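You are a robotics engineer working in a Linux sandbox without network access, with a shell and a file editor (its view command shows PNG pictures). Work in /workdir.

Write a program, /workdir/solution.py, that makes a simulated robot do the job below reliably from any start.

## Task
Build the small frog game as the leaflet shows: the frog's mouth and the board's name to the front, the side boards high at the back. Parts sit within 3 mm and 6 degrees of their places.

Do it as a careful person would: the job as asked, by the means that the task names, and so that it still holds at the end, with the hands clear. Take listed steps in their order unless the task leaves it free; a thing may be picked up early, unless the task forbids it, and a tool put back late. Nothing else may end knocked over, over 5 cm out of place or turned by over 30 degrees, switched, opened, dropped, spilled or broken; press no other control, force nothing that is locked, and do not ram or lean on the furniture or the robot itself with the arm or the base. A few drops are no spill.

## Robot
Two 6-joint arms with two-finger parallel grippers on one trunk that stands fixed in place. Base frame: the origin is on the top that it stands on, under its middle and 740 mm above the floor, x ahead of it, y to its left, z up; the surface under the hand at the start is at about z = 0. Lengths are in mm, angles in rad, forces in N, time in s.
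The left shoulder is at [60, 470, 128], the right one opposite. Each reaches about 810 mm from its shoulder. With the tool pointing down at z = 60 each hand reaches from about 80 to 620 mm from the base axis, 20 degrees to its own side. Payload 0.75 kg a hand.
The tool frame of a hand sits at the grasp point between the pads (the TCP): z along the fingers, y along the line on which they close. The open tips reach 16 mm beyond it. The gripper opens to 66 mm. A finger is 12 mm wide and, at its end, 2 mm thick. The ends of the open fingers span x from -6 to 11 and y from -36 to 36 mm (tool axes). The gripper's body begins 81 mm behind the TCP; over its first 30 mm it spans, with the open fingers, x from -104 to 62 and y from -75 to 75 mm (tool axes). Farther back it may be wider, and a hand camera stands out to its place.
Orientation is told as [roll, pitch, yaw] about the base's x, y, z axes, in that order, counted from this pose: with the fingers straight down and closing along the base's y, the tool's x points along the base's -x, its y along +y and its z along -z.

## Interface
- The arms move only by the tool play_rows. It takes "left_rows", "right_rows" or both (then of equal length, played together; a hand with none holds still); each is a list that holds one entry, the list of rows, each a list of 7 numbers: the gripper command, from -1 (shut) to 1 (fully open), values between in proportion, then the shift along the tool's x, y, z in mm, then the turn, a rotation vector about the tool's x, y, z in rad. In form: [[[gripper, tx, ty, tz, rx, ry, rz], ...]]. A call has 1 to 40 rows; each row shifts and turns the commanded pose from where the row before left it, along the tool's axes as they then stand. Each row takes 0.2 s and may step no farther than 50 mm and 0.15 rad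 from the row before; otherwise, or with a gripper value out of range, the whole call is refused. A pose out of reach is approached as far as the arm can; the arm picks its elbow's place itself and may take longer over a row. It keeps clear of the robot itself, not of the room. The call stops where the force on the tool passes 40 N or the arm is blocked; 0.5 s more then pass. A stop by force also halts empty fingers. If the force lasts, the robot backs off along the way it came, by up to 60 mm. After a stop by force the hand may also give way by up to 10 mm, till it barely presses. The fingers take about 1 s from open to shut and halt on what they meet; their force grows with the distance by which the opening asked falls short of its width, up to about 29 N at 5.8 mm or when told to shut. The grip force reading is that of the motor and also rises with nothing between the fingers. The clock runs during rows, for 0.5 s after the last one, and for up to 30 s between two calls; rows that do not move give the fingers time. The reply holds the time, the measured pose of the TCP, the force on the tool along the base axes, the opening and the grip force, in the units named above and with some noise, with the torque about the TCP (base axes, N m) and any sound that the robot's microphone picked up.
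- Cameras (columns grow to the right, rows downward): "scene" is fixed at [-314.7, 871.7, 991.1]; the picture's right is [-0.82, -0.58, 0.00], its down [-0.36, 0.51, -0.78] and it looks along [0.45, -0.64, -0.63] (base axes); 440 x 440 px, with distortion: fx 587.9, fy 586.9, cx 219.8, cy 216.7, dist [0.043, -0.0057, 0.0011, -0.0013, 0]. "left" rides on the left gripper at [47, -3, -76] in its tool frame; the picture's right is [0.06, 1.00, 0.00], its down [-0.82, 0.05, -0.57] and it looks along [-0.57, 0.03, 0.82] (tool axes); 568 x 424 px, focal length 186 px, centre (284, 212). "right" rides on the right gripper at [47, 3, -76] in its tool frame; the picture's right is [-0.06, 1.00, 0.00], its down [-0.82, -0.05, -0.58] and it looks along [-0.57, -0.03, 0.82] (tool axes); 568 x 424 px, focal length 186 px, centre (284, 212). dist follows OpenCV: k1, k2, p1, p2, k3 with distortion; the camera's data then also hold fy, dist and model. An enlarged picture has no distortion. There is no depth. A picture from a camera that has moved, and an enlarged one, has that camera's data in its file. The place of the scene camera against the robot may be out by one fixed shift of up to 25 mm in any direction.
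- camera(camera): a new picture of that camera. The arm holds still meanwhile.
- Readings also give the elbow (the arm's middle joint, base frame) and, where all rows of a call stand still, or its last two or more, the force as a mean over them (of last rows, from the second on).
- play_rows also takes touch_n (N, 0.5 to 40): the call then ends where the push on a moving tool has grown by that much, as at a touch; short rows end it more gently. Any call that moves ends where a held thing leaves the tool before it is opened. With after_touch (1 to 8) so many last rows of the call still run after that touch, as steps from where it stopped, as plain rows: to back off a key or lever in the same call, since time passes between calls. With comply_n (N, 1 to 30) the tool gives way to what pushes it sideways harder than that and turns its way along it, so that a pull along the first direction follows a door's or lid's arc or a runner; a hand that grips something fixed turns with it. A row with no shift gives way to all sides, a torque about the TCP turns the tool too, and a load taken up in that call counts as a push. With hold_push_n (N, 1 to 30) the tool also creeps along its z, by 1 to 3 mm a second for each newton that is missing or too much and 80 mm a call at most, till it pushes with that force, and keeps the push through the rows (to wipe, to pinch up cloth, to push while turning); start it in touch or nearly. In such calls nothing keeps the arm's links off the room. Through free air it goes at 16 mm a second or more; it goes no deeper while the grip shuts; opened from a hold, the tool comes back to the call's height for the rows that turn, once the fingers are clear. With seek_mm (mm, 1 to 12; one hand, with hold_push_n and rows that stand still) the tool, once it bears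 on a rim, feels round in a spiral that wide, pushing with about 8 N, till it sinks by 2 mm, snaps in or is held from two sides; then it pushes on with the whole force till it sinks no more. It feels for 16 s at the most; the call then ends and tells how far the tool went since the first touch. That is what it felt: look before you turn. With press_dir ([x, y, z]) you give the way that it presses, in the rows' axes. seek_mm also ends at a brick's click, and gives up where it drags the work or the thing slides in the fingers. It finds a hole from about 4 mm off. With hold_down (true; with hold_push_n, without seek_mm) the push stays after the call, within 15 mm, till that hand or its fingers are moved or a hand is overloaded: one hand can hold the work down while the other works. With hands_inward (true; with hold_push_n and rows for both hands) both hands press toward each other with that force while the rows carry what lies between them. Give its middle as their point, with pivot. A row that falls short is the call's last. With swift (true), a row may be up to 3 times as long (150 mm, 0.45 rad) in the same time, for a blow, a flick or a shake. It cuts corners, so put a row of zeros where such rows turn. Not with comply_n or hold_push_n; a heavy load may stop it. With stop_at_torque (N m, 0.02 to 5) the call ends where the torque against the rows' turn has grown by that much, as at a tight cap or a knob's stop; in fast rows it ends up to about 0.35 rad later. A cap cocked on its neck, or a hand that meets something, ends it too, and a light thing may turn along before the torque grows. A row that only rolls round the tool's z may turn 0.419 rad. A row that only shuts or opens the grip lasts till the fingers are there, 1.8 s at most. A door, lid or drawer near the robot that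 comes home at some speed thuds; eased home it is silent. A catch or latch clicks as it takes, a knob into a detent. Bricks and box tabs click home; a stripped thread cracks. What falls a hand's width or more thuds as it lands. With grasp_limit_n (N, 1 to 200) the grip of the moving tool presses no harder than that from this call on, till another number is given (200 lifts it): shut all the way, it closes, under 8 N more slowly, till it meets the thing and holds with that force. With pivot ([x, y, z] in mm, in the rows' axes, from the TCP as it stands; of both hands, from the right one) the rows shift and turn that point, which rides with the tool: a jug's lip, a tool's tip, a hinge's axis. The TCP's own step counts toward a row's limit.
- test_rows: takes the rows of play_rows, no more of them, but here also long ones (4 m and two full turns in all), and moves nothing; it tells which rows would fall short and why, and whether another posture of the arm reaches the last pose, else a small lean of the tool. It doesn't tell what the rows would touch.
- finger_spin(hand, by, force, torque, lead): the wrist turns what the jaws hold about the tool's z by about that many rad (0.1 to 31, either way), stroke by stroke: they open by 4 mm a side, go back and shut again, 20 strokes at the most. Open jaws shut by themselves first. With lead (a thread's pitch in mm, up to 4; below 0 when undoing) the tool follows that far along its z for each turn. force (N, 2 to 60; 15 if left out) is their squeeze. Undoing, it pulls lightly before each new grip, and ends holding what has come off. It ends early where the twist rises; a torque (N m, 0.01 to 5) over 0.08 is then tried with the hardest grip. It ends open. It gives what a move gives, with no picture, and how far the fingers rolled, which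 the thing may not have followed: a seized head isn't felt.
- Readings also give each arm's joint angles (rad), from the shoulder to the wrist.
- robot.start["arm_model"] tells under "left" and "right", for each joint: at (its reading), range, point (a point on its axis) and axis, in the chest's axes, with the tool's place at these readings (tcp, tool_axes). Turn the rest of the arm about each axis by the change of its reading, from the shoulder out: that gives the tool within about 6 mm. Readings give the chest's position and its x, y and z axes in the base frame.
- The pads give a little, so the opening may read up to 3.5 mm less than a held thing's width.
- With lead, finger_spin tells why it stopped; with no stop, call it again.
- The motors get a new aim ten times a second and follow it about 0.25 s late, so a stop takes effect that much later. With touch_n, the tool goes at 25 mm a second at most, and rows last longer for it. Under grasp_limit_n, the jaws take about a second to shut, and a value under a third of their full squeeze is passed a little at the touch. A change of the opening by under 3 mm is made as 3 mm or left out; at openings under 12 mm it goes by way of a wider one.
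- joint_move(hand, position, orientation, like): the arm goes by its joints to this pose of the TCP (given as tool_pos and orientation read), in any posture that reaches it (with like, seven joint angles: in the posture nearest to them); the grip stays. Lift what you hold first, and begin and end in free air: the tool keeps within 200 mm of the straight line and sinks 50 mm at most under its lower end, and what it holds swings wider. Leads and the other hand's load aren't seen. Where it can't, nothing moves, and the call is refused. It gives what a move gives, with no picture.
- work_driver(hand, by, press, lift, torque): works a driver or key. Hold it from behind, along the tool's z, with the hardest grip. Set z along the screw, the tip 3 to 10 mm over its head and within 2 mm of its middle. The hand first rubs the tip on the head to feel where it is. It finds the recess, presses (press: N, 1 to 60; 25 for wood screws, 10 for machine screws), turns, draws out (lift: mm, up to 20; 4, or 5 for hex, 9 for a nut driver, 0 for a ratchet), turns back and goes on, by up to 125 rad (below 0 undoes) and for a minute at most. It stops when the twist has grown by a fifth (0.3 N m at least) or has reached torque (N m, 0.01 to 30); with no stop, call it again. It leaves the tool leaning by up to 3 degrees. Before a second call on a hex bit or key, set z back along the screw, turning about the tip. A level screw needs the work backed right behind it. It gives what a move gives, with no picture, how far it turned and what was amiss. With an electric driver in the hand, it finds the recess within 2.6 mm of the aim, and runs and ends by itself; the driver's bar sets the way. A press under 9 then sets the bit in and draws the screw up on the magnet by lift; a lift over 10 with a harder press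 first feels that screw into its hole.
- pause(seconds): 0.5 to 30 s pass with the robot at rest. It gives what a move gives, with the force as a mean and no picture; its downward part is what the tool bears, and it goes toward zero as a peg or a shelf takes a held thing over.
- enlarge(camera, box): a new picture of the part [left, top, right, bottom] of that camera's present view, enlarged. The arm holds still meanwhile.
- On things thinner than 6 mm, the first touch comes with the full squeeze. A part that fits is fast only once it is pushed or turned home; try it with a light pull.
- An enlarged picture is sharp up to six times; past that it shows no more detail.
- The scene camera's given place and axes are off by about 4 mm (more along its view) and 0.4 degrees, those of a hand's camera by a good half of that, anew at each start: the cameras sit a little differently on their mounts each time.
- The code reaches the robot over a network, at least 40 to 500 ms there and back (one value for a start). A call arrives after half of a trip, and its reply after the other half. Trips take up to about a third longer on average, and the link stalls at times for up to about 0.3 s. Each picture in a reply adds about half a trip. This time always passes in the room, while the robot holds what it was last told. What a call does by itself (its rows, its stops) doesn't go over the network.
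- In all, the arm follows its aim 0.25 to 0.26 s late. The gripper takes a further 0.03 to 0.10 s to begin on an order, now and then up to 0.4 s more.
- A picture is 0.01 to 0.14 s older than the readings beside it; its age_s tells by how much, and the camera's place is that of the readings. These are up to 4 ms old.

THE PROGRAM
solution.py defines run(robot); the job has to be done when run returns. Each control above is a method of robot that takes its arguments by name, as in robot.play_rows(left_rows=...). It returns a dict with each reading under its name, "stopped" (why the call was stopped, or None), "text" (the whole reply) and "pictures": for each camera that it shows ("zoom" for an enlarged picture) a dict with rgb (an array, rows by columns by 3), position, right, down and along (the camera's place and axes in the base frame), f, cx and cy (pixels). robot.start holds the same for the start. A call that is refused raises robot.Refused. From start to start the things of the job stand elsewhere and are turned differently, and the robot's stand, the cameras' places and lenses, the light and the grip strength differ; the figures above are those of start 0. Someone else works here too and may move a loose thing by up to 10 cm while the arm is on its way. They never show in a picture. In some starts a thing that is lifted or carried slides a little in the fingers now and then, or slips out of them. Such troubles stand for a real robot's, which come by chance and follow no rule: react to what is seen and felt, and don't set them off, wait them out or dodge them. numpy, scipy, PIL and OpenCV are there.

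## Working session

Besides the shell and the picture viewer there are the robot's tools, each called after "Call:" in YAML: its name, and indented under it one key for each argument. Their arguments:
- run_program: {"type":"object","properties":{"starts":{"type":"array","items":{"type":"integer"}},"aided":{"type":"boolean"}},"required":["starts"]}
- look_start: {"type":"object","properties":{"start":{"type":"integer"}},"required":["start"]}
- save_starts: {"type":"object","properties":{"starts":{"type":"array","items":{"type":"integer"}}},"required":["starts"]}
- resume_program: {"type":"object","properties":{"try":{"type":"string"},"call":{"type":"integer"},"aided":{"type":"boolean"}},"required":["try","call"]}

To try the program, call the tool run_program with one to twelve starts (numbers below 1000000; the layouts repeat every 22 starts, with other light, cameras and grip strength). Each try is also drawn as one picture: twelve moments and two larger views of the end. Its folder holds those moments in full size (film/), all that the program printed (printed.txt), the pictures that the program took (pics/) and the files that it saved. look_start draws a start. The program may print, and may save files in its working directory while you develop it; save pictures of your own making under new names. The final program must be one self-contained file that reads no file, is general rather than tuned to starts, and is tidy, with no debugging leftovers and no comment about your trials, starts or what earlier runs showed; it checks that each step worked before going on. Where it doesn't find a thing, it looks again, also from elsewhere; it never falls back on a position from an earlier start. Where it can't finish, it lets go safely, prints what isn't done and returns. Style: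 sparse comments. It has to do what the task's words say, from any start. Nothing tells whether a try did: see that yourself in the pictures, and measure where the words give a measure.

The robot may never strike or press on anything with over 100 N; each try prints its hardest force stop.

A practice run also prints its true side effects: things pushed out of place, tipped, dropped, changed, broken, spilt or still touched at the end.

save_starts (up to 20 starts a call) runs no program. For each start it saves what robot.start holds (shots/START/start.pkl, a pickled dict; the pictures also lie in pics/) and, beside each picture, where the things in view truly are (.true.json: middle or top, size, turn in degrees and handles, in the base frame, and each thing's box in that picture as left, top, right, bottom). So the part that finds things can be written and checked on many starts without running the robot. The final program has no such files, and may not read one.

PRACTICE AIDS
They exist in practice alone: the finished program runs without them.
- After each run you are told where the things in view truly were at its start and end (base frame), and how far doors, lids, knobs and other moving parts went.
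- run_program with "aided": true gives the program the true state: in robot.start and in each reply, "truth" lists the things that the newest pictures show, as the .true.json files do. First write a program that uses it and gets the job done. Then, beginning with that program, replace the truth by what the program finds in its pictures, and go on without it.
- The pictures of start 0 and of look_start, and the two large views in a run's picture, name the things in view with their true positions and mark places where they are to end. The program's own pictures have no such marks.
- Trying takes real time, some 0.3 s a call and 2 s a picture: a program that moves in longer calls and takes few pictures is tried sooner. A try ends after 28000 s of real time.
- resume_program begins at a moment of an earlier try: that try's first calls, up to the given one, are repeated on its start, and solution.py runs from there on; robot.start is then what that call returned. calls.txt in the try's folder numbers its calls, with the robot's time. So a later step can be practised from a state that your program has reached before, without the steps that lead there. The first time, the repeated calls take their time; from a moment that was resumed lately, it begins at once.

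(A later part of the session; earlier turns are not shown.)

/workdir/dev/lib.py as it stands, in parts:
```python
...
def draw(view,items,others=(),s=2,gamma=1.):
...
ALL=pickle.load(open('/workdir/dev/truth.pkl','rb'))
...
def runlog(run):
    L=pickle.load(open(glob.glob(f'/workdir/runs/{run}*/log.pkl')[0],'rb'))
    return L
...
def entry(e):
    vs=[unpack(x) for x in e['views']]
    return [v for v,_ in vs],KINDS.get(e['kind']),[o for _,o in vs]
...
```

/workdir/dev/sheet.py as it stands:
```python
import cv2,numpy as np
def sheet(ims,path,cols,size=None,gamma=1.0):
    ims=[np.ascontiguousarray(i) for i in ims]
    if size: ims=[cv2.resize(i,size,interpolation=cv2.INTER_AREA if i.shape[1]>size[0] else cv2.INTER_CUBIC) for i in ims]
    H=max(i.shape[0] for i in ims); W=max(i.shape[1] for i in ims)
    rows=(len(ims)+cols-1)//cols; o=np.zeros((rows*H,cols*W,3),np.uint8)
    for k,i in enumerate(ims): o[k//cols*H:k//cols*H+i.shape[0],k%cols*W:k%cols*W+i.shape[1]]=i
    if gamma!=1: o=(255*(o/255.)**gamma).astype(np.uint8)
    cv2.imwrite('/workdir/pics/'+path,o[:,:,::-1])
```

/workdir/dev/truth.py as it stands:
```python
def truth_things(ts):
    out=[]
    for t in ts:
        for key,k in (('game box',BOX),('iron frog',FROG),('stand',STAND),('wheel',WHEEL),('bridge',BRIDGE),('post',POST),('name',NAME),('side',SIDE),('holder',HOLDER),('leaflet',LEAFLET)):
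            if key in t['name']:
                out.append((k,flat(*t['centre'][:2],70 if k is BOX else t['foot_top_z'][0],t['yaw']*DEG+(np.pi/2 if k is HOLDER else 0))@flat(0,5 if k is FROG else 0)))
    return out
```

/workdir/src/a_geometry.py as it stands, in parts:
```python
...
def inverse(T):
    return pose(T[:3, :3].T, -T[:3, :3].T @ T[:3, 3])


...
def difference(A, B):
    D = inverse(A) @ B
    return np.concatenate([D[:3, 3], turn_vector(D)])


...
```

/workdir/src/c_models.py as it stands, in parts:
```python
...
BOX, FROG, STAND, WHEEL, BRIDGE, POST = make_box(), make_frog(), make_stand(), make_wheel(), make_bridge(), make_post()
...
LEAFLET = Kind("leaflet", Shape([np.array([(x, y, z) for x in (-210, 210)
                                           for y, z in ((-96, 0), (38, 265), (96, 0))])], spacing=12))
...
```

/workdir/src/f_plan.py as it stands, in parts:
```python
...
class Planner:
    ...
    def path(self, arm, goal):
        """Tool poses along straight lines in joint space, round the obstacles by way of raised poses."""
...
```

```bash
cd /workdir && python - <<'P'
import sys; sys.path.insert(0,'dev')
from lib import *
ims=[]
for s in (1,2,4):
    L=runlog(f'017_start{s}')
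    tt=truth_things(ALL[s]); B=[T for k,T in tt if k is BOX][0]; F=[T for k,T in tt if k is LEAFLET][0]
    print(s,L[1]['share'],difference(B,L[0]['fit']),difference(F,L[1]['fit']),difference(F,B@inverse(L[0]['fit'])@L[1]['fit']))
    vs,k,o=entry(L[1]); ims.append(draw(vs[0],[(LEAFLET.shape,L[1]['fit']),(BOX.shape,L[0]['fit'])],o[0],s=1.1))
    print({t['name'] for e in L for t in e['truth'] or [] if 'leaf' in t['name']})
sheet(ims,'a.png',3)
P
```

```text
1 0.73448384 [-17.18 -13.41   4.35  -0.     0.    -0.  ] [-29.05 -20.98  14.96  -0.03  -0.01  -0.01] [-11.49  -8.5   10.79  -0.03  -0.02  -0.01]
{'frog game leaflet', 'piston leaflet'}
2 0.8082192 [ 47.75 -25.41   7.94  -0.     0.     0.  ] [21.5  -4.57 -8.98 -0.01 -0.01 -0.03] [-23.72  24.66 -15.38  -0.01  -0.01  -0.04]
{'frog game leaflet', 'piston leaflet'}
4 0.6997368 [  5.8   10.18 -14.56  -0.    -0.01   0.01] [  8.84  -6.5  -12.89  -0.03   0.     0.  ] [ 1.48  0.25  4.21 -0.02 -0.   -0.  ]
{'frog game leaflet'}
```

View /workdir/pics/a.png

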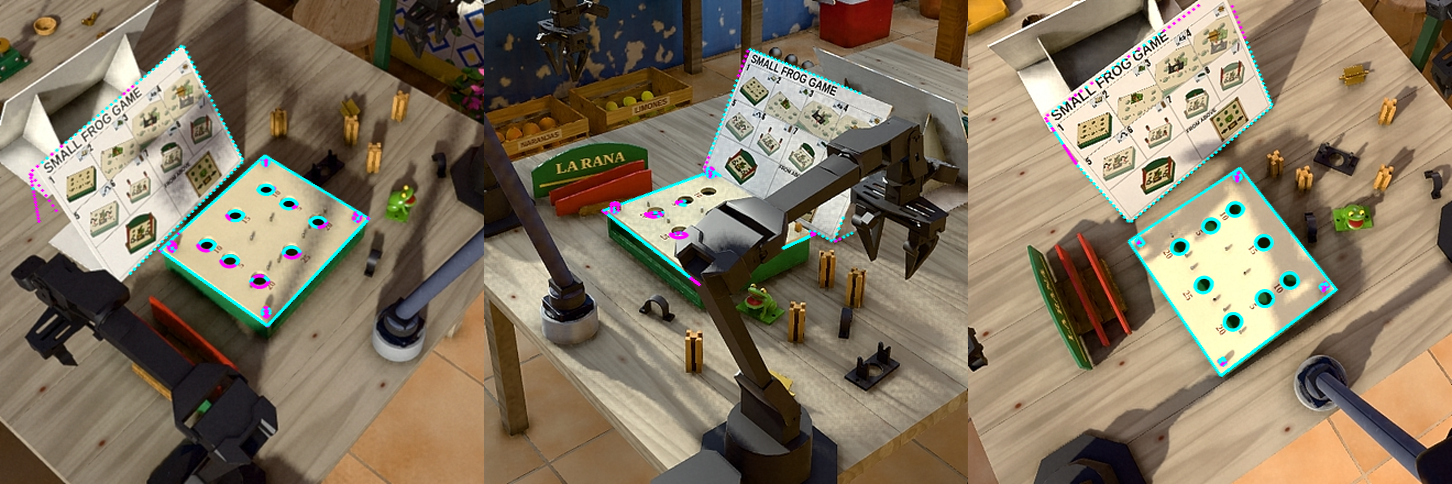

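```bash
cd /workdir && ls -la . src dev && wc -l src/*.py
```

```text
.:
total 132
drwxr-xr-x  8 agent agent  4096 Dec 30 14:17 .
drwxr-xr-x 22 root  root   4096 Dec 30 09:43 ..
drwxr-xr-x  2 agent agent  4096 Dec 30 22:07 dev
drwxr-xr-x  2 agent agent  4096 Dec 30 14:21 pics
drwxr-xr-x 25 agent agent  4096 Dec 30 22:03 runs
drwxr-xr-x 22 agent agent  4096 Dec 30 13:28 shots
-rw-r--r--  1 agent agent 96147 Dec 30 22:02 solution.py
drwxr-xr-x  2 agent agent  4096 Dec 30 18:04 src
drwxr-xr-x  3 agent agent  4096 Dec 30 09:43 start0

dev:
total 180
drwxr-xr-x 2 agent agent  4096 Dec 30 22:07 .
drwxr-xr-x 8 agent agent  4096 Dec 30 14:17 ..
-rw-r--r-- 1 agent agent 23720 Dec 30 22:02 _state.py
-rw-r--r-- 1 agent agent  2233 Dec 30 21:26 aid.py
-rw-r--r-- 1 agent agent  2099 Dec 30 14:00 base0.py
-rwxr-xr-x 1 agent agent   462 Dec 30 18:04 build.sh
-rw-r--r-- 1 agent agent  1010 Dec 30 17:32 dbg1.py
-rw-r--r-- 1 agent agent   841 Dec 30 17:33 dbg2.py
-rw-r--r-- 1 agent agent  2299 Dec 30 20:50 dry.py
-rw-r--r-- 1 agent agent  5032 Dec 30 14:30 ex1.py
-rw-r--r-- 1 agent agent  6267 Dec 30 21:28 hook.py
-rw-r--r-- 1 agent agent  2690 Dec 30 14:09 kin0.py
-rw-r--r-- 1 agent agent  4519 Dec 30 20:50 lib.py
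-rw-r--r-- 1 agent agent  2358 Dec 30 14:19 models.py
-rw-r--r-- 1 agent agent   345 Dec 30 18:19 resume.py
-rw-r--r-- 1 agent agent   584 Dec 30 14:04 sheet.py
-rw-r--r-- 1 agent agent   175 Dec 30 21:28 sub.py
-rw-r--r-- 1 agent agent 47956 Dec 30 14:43 truth.pkl
-rw-r--r-- 1 agent agent   457 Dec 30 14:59 truth.py
-rw-r--r-- 1 agent agent   894 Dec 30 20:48 x_box.py
-rw-r--r-- 1 agent agent  1394 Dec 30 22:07 x_col.py
-rw-r--r-- 1 agent agent  1092 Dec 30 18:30 x_fric.py
-rw-r--r-- 1 agent agent  1742 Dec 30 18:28 x_hyst.py
-rw-r--r-- 1 agent agent  2044 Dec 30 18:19 x_insert.py
-rw-r--r-- 1 agent agent   805 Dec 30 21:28 x_scan.py
-rw-r--r-- 1 agent agent   551 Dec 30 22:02 x_short.py

src:
total 88
drwxr-xr-x 2 agent agent  4096 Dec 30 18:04 .
drwxr-xr-x 8 agent agent  4096 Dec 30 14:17 ..
-rw-r--r-- 1 agent agent  1711 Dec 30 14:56 a_geometry.py
-rw-r--r-- 1 agent agent  4807 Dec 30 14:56 b_shapes.py
-rw-r--r-- 1 agent agent  7335 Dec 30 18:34 c_models.py
-rw-r--r-- 1 agent agent  9813 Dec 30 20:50 d_vision.py
-rw-r--r-- 1 agent agent 11076 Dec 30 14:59 e_arm.py
-rw-r--r-- 1 agent agent 12876 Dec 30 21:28 f_plan.py
-rw-r--r-- 1 agent agent  5214 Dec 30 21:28 g_sight.py
-rw-r--r-- 1 agent agent  3392 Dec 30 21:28 h_survey.py
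-rw-r--r-- 1 agent agent  6686 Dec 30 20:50 i_work.py
   83 src/a_geometry.py
  103 src/b_shapes.py
  130 src/c_models.py
  194 src/d_vision.py
  267 src/e_arm.py
  241 src/f_plan.py
  108 src/g_sight.py
   69 src/h_survey.py
  161 src/i_work.py
 1356 total
```

```bash
cd /workdir && cat src/a_geometry.py src/b_shapes.py src/c_models.py
```

```text
"""Builds the small frog game with two arms, guided by the hand cameras."""
import functools
import itertools

import cv2
import numpy as np
from scipy.sparse.csgraph import dijkstra
from scipy.spatial import ConvexHull
from scipy.spatial.transform import Rotation

DEG = np.pi / 180
EX, EY, EZ = np.eye(3)
DOWN = np.diag([-1.0, 1.0, -1.0])


# ---------------------------------------------------------------- geometry

def turn(vector):
    return cv2.Rodrigues(np.array(vector, float))[0]


def turn_vector(R):
    return Rotation.from_matrix(R[:3, :3]).as_rotvec()


def pose(R=None, p=(0, 0, 0)):
    T = np.eye(4)
    if R is not None:
        T[:3, :3] = R
    T[:3, 3] = p
    return T


def flat(x, y, z=0.0, yaw=0.0):
    return pose(turn(EZ * yaw), (x, y, z))


def inverse(T):
    return pose(T[:3, :3].T, -T[:3, :3].T @ T[:3, 3])


def apply(T, points):
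    return np.asarray(points, float) @ T[:3, :3].T + T[:3, 3]


def shifted(T, offset):
    return pose(T[:3, :3], T[:3, 3] + offset)


def backed(T, distance):
    return shifted(T, -distance * T[:3, 2])


def step(v):
    return pose(turn(v[3:]), v[:3])


def difference(A, B):
    D = inverse(A) @ B
    return np.concatenate([D[:3, 3], turn_vector(D)])


def adjoint(T):
    """Carries a small step in the frame T over to the frame that T is given in."""
    R = T[:3, :3]
    return np.block([[R, np.cross(T[:3, 3], R.T).T], [np.zeros((3, 3)), R]])


def spread(*sigma):
    return np.diag(np.square(sigma))


def unit(v):
    return v / np.maximum(np.linalg.norm(v, axis=-1, keepdims=True), 1e-9)


def yaw_of(T):
    return np.arctan2(T[1, 0] - T[0, 1], T[0, 0] + T[1, 1])


def lean_of(T):
    return np.arccos(np.clip(T[2, 2], -1, 1))


# ------------------------------------------------------------------ shapes

class Shape:
    """A body made of convex solids, with sample points on its edges and on the rims of its holes."""

    def __init__(self, solids, holes=(), spacing=2.0):
        self.solids = [np.array(s, float) for s in solids]
        self.corners = np.vstack(self.solids)
        hulls = [ConvexHull(s) for s in self.solids]
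        planes = [np.unique(np.round(h.equations, 5), axis=0) for h in hulls]
        self.planes = np.vstack(planes)
        self.first = np.cumsum([0] + [len(p) for p in planes[:-1]])
        rows = []
        for hull in hulls:
            for i, neighbours in enumerate(hull.neighbors):
                for k, j in enumerate(neighbours):
                    n1, n2 = hull.equations[[i, j], :3]
                    if i < j and n1 @ n2 < 0.9999:
                        a, b = hull.points[np.delete(hull.simplices[i], k)]
                        rows += self._along(a, b, n1, n2, spacing)
        rows = np.array(rows)
        P, n1, n2 = rows[:, :3], rows[:, 6:9], rows[:, 9:12]
        rows = list(rows[(self.distance(P + 0.3 * n1 - 0.05 * n2) > 0) & (self.distance(P + 0.3 * n2 - 0.05 * n1) > 0)])
        count = len(rows)
        for x, y, z, r, depth in holes:
            rim = ring(x, y, z, r, 24)
            for a, b in zip(rim, np.roll(rim, -1, axis=0)):
                wall = unit([x, y, z] - (a + b) / 2)
                rows += self._along(a, b, wall, EZ, spacing / 2)
                rows += self._along(a - depth * EZ, b - depth * EZ, wall, -EZ, spacing / 2, depth, 2 * r)
        rows = np.array(rows)
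        self.P, self.tangent, self.n1, self.n2 = (rows[:, k:k + 3] for k in (0, 3, 6, 9))
        self.depth, self.bore = rows[:, 12], rows[:, 13]
        self.sharp = (np.arange(len(rows)) < count) & (np.sum(self.n1 * self.n2, axis=1) < 0.75)
        self.middle = (self.corners.min(0) + self.corners.max(0)) / 2
        self.radius = np.linalg.norm(self.corners - self.middle, axis=1).max()
        self.skin = np.vstack([self.corners, self.P])

    @staticmethod
    def _along(a, b, n1, n2, spacing, depth=0, bore=1):
        n = max(1, round(np.linalg.norm(b - a) / spacing))
        return [[*(a + (b - a) * (i + 0.5) / n), *unit(b - a), *n1, *n2, depth, bore] for i in range(n)]

    def distance(self, points):
        """A lower bound of the points' distance; negative inside."""
        d = points @ self.planes[:, :3].T + self.planes[:, 3]
        return np.maximum.reduceat(d, self.first, axis=1).min(axis=1)

    def hides(self, points, eye, margin=-0.15):
        start = (points @ self.planes[:, :3].T + self.planes[:, 3] - margin).astype(np.float32)
        rate = (self.planes[:, :3] @ eye + self.planes[:, 3] - margin).astype(np.float32) - start
        t = -start / np.where(np.abs(rate) < 1e-6, 1e-6, rate)
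        enter = np.maximum.reduceat(np.where(rate <= -1e-6, t, 0), self.first, axis=1)
        leave = np.minimum.reduceat(np.where(rate > -1e-6, t, 1), self.first, axis=1)
        return (np.maximum(enter, 0) < np.minimum(leave, 1)).any(axis=1)


class Room:
    """The table and a set of obstacles, each a shape with its pose."""

    def __init__(self, items):
        self.items = [(shape, inverse(T), apply(T, shape.skin)) for shape, T in items]
        self.low = np.array([skin.min(0) for _, _, skin in self.items])
        self.high = np.array([skin.max(0) for _, _, skin in self.items])

    def clearance(self, shape, T, least=30.0, table=True):
        points, back = apply(T, shape.skin), inverse(T)
        low, high = points.min(0), points.max(0)
        least = min(least, low[2]) if table else least
        near = max(least, 0)
        for i in np.flatnonzero(((self.low < high + near) & (self.high > low - near)).all(axis=1)):
            other, into, skin = self.items[i]
            least = min(least, other.distance(apply(into, points)).min(), shape.distance(apply(back, skin)).min())
        return least


def block(xs, ys, zs):
    return np.array(list(itertools.product(xs, ys, zs)), float)


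def ring(x, y, z, r, n=16):
    a = np.arange(n) * 2 * np.pi / n
    return np.stack([x + r * np.cos(a), y + r * np.sin(a), np.full(n, z)], axis=1)


def drum(x, y, zs, r, n=8):
    return np.vstack([ring(x, y, z, r, n) for z in zs])


def slab(outline, half):
    """An outline in x and z, drawn out along y."""
    return np.array([(x, y, z) for x, z in outline for y in (-half, half)], float)


def egg(centre, radii, pitch=0.0):
    ball = np.vstack([ring(0, 0, np.sin(a), np.cos(a), 16) for a in np.linspace(-1.2, 1.2, 7)] + [EZ, -EZ])
    return apply(pose(turn(EX * pitch), centre), ball * radii)


def around(solids, count):
    return [apply(flat(0, 0, 0, 2 * np.pi * k / count), s) for k in range(count) for s in solids]


# ------------------------------------------------------------------- parts
# Each part's origin is the middle of its underside; the box's is the middle of its top, its front toward -y.

BOX_TOP = 70.0
HOLES = [(s * 92, y) for s in (1, -1) for y in (75, 15, -60)] + [(0, 80), (0, -65)]
CORNERS = [(sx * 143, sy * 118) for sy in (1, -1) for sx in (1, -1)]
PINS = [(s * x, y) for s in (1, -1) for x, y in ((31, 12), (39, -65), (66, -60), (118, -60))]
FINGER_MIDDLE = 2.5


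class Grasp:
    """The tool's pose T in a part's frame, the part's width there and the opening to come with."""

    def __init__(self, T, width, opening, cost=0.0):
        self.T, self.width, self.opening, self.cost = T, width, opening, cost


class Kind:
    """shape is fitted to pictures, bulk is kept clear of; depth is how far above its seat the part engages."""

    def __init__(self, name, shape, bulk=None, turns=1, depth=0.0, holds=(), tip=0.0):
        self.name, self.shape, self.turns, self.depth = name, shape, turns, depth
        self.bulk = Shape(shape.solids if bulk is None else bulk, spacing=9)
        self.ends = np.array([(x, 0, 0) for x in (shape.corners[:, 0].min(), shape.corners[:, 0].max())])
        self.grasps = []
        palm = Room([(PALM, np.eye(4))])
        for (place, width, opening, cost), flip, tilt in itertools.product(holds, (0, np.pi), TILTS):
            T = place @ flat(0, 0, 0, flip) @ pose(turn(EY * tilt) @ DOWN) @ flat(-FINGER_MIDDLE, 0, -tip)
            if palm.clearance(self.bulk, inverse(T), table=False) > 6:
                self.grasps.append(Grasp(T, width, opening, cost + (tilt / (30 * DEG)) ** 2))


TILTS = np.array([0, 15, -15, 28, -28, 40, -40]) * DEG
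PALM_SOLIDS = [block((-34, 34), (-75, 75), (-77, -112)), block((-34, 34), (-34, 34), (-112, -230)),
               block((-114, -34), (-28, 28), (-96, -146)), block((34, 64), (-12, 12), (-80, -95))]
PALM = Shape(PALM_SOLIDS, spacing=14)
LINK = Shape([block((-32, 32), (-32, 32), (-25, 310))], spacing=25)
FOOT = Shape([drum(0, 0, (0, 22), 102), drum(0, 0, (22, 80), 70), drum(0, 0, (80, 175), 55)], spacing=20)
POLE = Shape([drum(0, 0, (0, 38), 52), drum(0, 0, (38, 80), 37),
              np.vstack([ring(0, 0, 70, 21, 8), ring(-175, 0, 570, 21, 8)])], spacing=20)


@functools.cache
def hand(width):
    finger = np.vstack([block((-4, 10), (0, 2.5), (16,)), block((-29, 27), (2, 25), (-60, -77))])
    knuckle = np.vstack([block((0, 22), (2, 20), (-40,)), block((0, 33), (2, 25), (-52, -70))])
    return Shape([(s + (0, width / 2, 0)) * (1, side, 1) for s in (finger, knuckle) for side in (1, -1)]
                 + PALM_SOLIDS, spacing=12)


def make_box():
    tenon = np.vstack([block((-4.8, 4.8), (-4.8, 4.8), (0, 16)), block((-3.8, 3.8), (-3.8, 3.8), (18,))])
    tenons = [tenon + (x, y, 0) for x, y in CORNERS]
    top = Shape([block((-160.2, 160.2), (-135.2, 135.2), (-0.2, 0))] + tenons,
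                [(x, y, 0, 16.7, 10) for x, y in HOLES], spacing=5)
    pins = [drum(x, y, (0, 8), 3, 4) for x, y in PINS]
    return Kind("box", top, [block((-160, 160), (-135, 135), (-BOX_TOP, 0))] + tenons + pins)


def make_frog():
    plate = block((-39, 39), (-24, 24), (0, 5.8))
    tongue = drum(0, 0, (34, 34.2), 1, 20) * (15.5, 13.9, 1) + (0, -16.8, 0)
    solids = [plate, egg((0, 2, 23.7), (20.1, 25.2, 17.2), -0.49), tongue,
              egg((0, -17.9, 30), (18.4, 16, 5)), egg((0, -8.8, 47), (19.1, 18.8, 6.4), -0.73)]
    for s in (1, -1):
        solids += [egg((s * 11, -6.8, 55.1), (5, 5, 5)), egg((s * 18.1, 10.8, 14.6), (6.5, 13.9, 10.3), -0.32)]
    body = np.vstack([block((-24, 24), (-22, 26), (6, 24)), block((-19, 19), (-34,), (30,)),
                      block((-17, 17), (-25, 0), (61,))])
    return Kind("frog", Shape(solids, [(s * 31, 0, 5.8, 3.6, 5.8) for s in (1, -1)]), [plate, body],
                depth=11.5, holds=[(flat(0, -11, 17, np.pi / 2), 38, 66, 0)], tip=12)


def make_stand():
    plate = block((-46, 46), (-23, 23), (0, 5.8))
    upright = [block((25.1, 30.9), (-10.9, 10.9), (5, 29.4))]
    for s in (1, -1):
        upright.append(np.vstack([block((25.1, 30.9), (s * 3.75, s * 10.9), (29.4, 38.2)),
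                                  block((25.1, 30.9), (s * 7, s * 10.9), (42.7,))]))
    holes = [(0, 0, 5.8, 17.1, 5.8), (39, 0, 5.8, 3.6, 5.8), (-39, 0, 5.8, 3.6, 5.8)]
    return Kind("mill stand", Shape([plate] + around(upright, 2), holes),
                [plate] + around([block((25, 31), (-11, 11), (5, 43))], 2),
                turns=2, depth=11.5, holds=[(flat(s * 28, 0, 35, np.pi / 2), 6, 30, 0) for s in (1, -1)])


def make_wheel():
    axle = drum(0, 0, (-36, 36), 2.9, 14)[:, [2, 0, 1]] + (0, 0, 15)
    paddles = block((-23.1, 23.1), (-20.1, 20.1), (-1, 1))
    shape = Shape([axle] + [apply(pose(turn(EX * s * np.pi / 4), (0, 0, 15)), paddles) for s in (1, -1)])
    return Kind("paddle wheel", shape, [block((-23, 23), (-15, 15), (0, 30)), block((-36, 36), (-3, 3), (12, 18))],
                turns=2, depth=25, holds=[(flat(0, 0, 22), 30, 52, 0)])


def make_bridge():
    a = np.linspace(0, np.pi, 13)
    arch = [slab([(r * np.cos(t), 18 + r * np.sin(t)) for t in a[i:i + 2] for r in (17.6, 20.5)], 9) for i in range(12)]
    leg = [block((17.6, 20.5), (-9, 9), (0, 18)), block((17.6, 33), (-9, 9), (0, 5.8))]
    shape = Shape(arch + around(leg, 2), [(s * 26, 0, 5.8, 3.6, 5.8) for s in (1, -1)])
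    hoop = slab([(s * x, z) for s in (1, -1) for x, z in ((20.5, 0), (20.5, 27), (9, 38.5))], 9)
    return Kind("bridge", shape, [block((-33, 33), (-9, 9), (0, 6)), hoop],
                turns=2, depth=11.5, holds=[(flat(0, 0, 34), 18, 42, 0)])


def make_post():
    pillar = np.vstack([block((3.7, 13), (3.7, 13), (0, 66)), block((5.7, 13), (5.7, 13), (70,))])
    core = np.vstack([block((-8, 8), (-8, 8), (0, 66)), block((-6, 6), (-6, 6), (70,))])
    return Kind("post", Shape(around([pillar], 4) + [core]), [block((-13, 13), (-13, 13), (0, 70))],
                turns=4, depth=18, holds=[(flat(0, 0, 54, a), 26, 50, 0) for a in (0, np.pi / 2)])


def make_board(name, top, balance, coarse=1):
    xs, zs = np.transpose(top)
    foot = [(xs[0], 0), (xs[-1], 0)]
    holds = [(flat(balance + d, 0, np.interp(balance + d, xs, zs) - 11), 6, 30, (d / 45) ** 2)
             for d in (0, 30, -30, 55, -55, 80, -80)]
    return Kind(name, Shape([slab(foot + top, 2.95)], spacing=4), [slab(foot + top[::coarse], 3)], depth=70, holds=holds)


BOX, FROG, STAND, WHEEL, BRIDGE, POST = make_box(), make_frog(), make_stand(), make_wheel(), make_bridge(), make_post()
NAME = make_board("name board", [(134 * u, 108 - 41.5 * u * u) for u in np.linspace(-1, 1, 25)], 0, coarse=4)
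SIDE = make_board("side board", [(-109, 36), (78, 68), (109, 68)], 12)
BOARDS = (NAME, SIDE)
HOLDER = Kind("board holder", Shape([block((-60, 60), (-62, 62), (0, 20))], spacing=4))
LEAFLET = Kind("leaflet", Shape([np.array([(x, y, z) for x in (-210, 210)
                                           for y, z in ((-96, 0), (38, 265), (96, 0))])], spacing=12))

# The leaflet's steps, each with its seats in the box's frame.
STEPS = [(FROG, [flat(0, 12)]), (STAND, [flat(0, -65)]), (WHEEL, [flat(0, -65, 17.3)]),
         (BRIDGE, [flat(x, -60) for x in (92, -92)]), (POST, [flat(x, y) for x, y in CORNERS]),
         (NAME, [flat(0, 118)]), (SIDE, [flat(x, 0, 0, np.pi / 2) for x in (143, -143)])]
```

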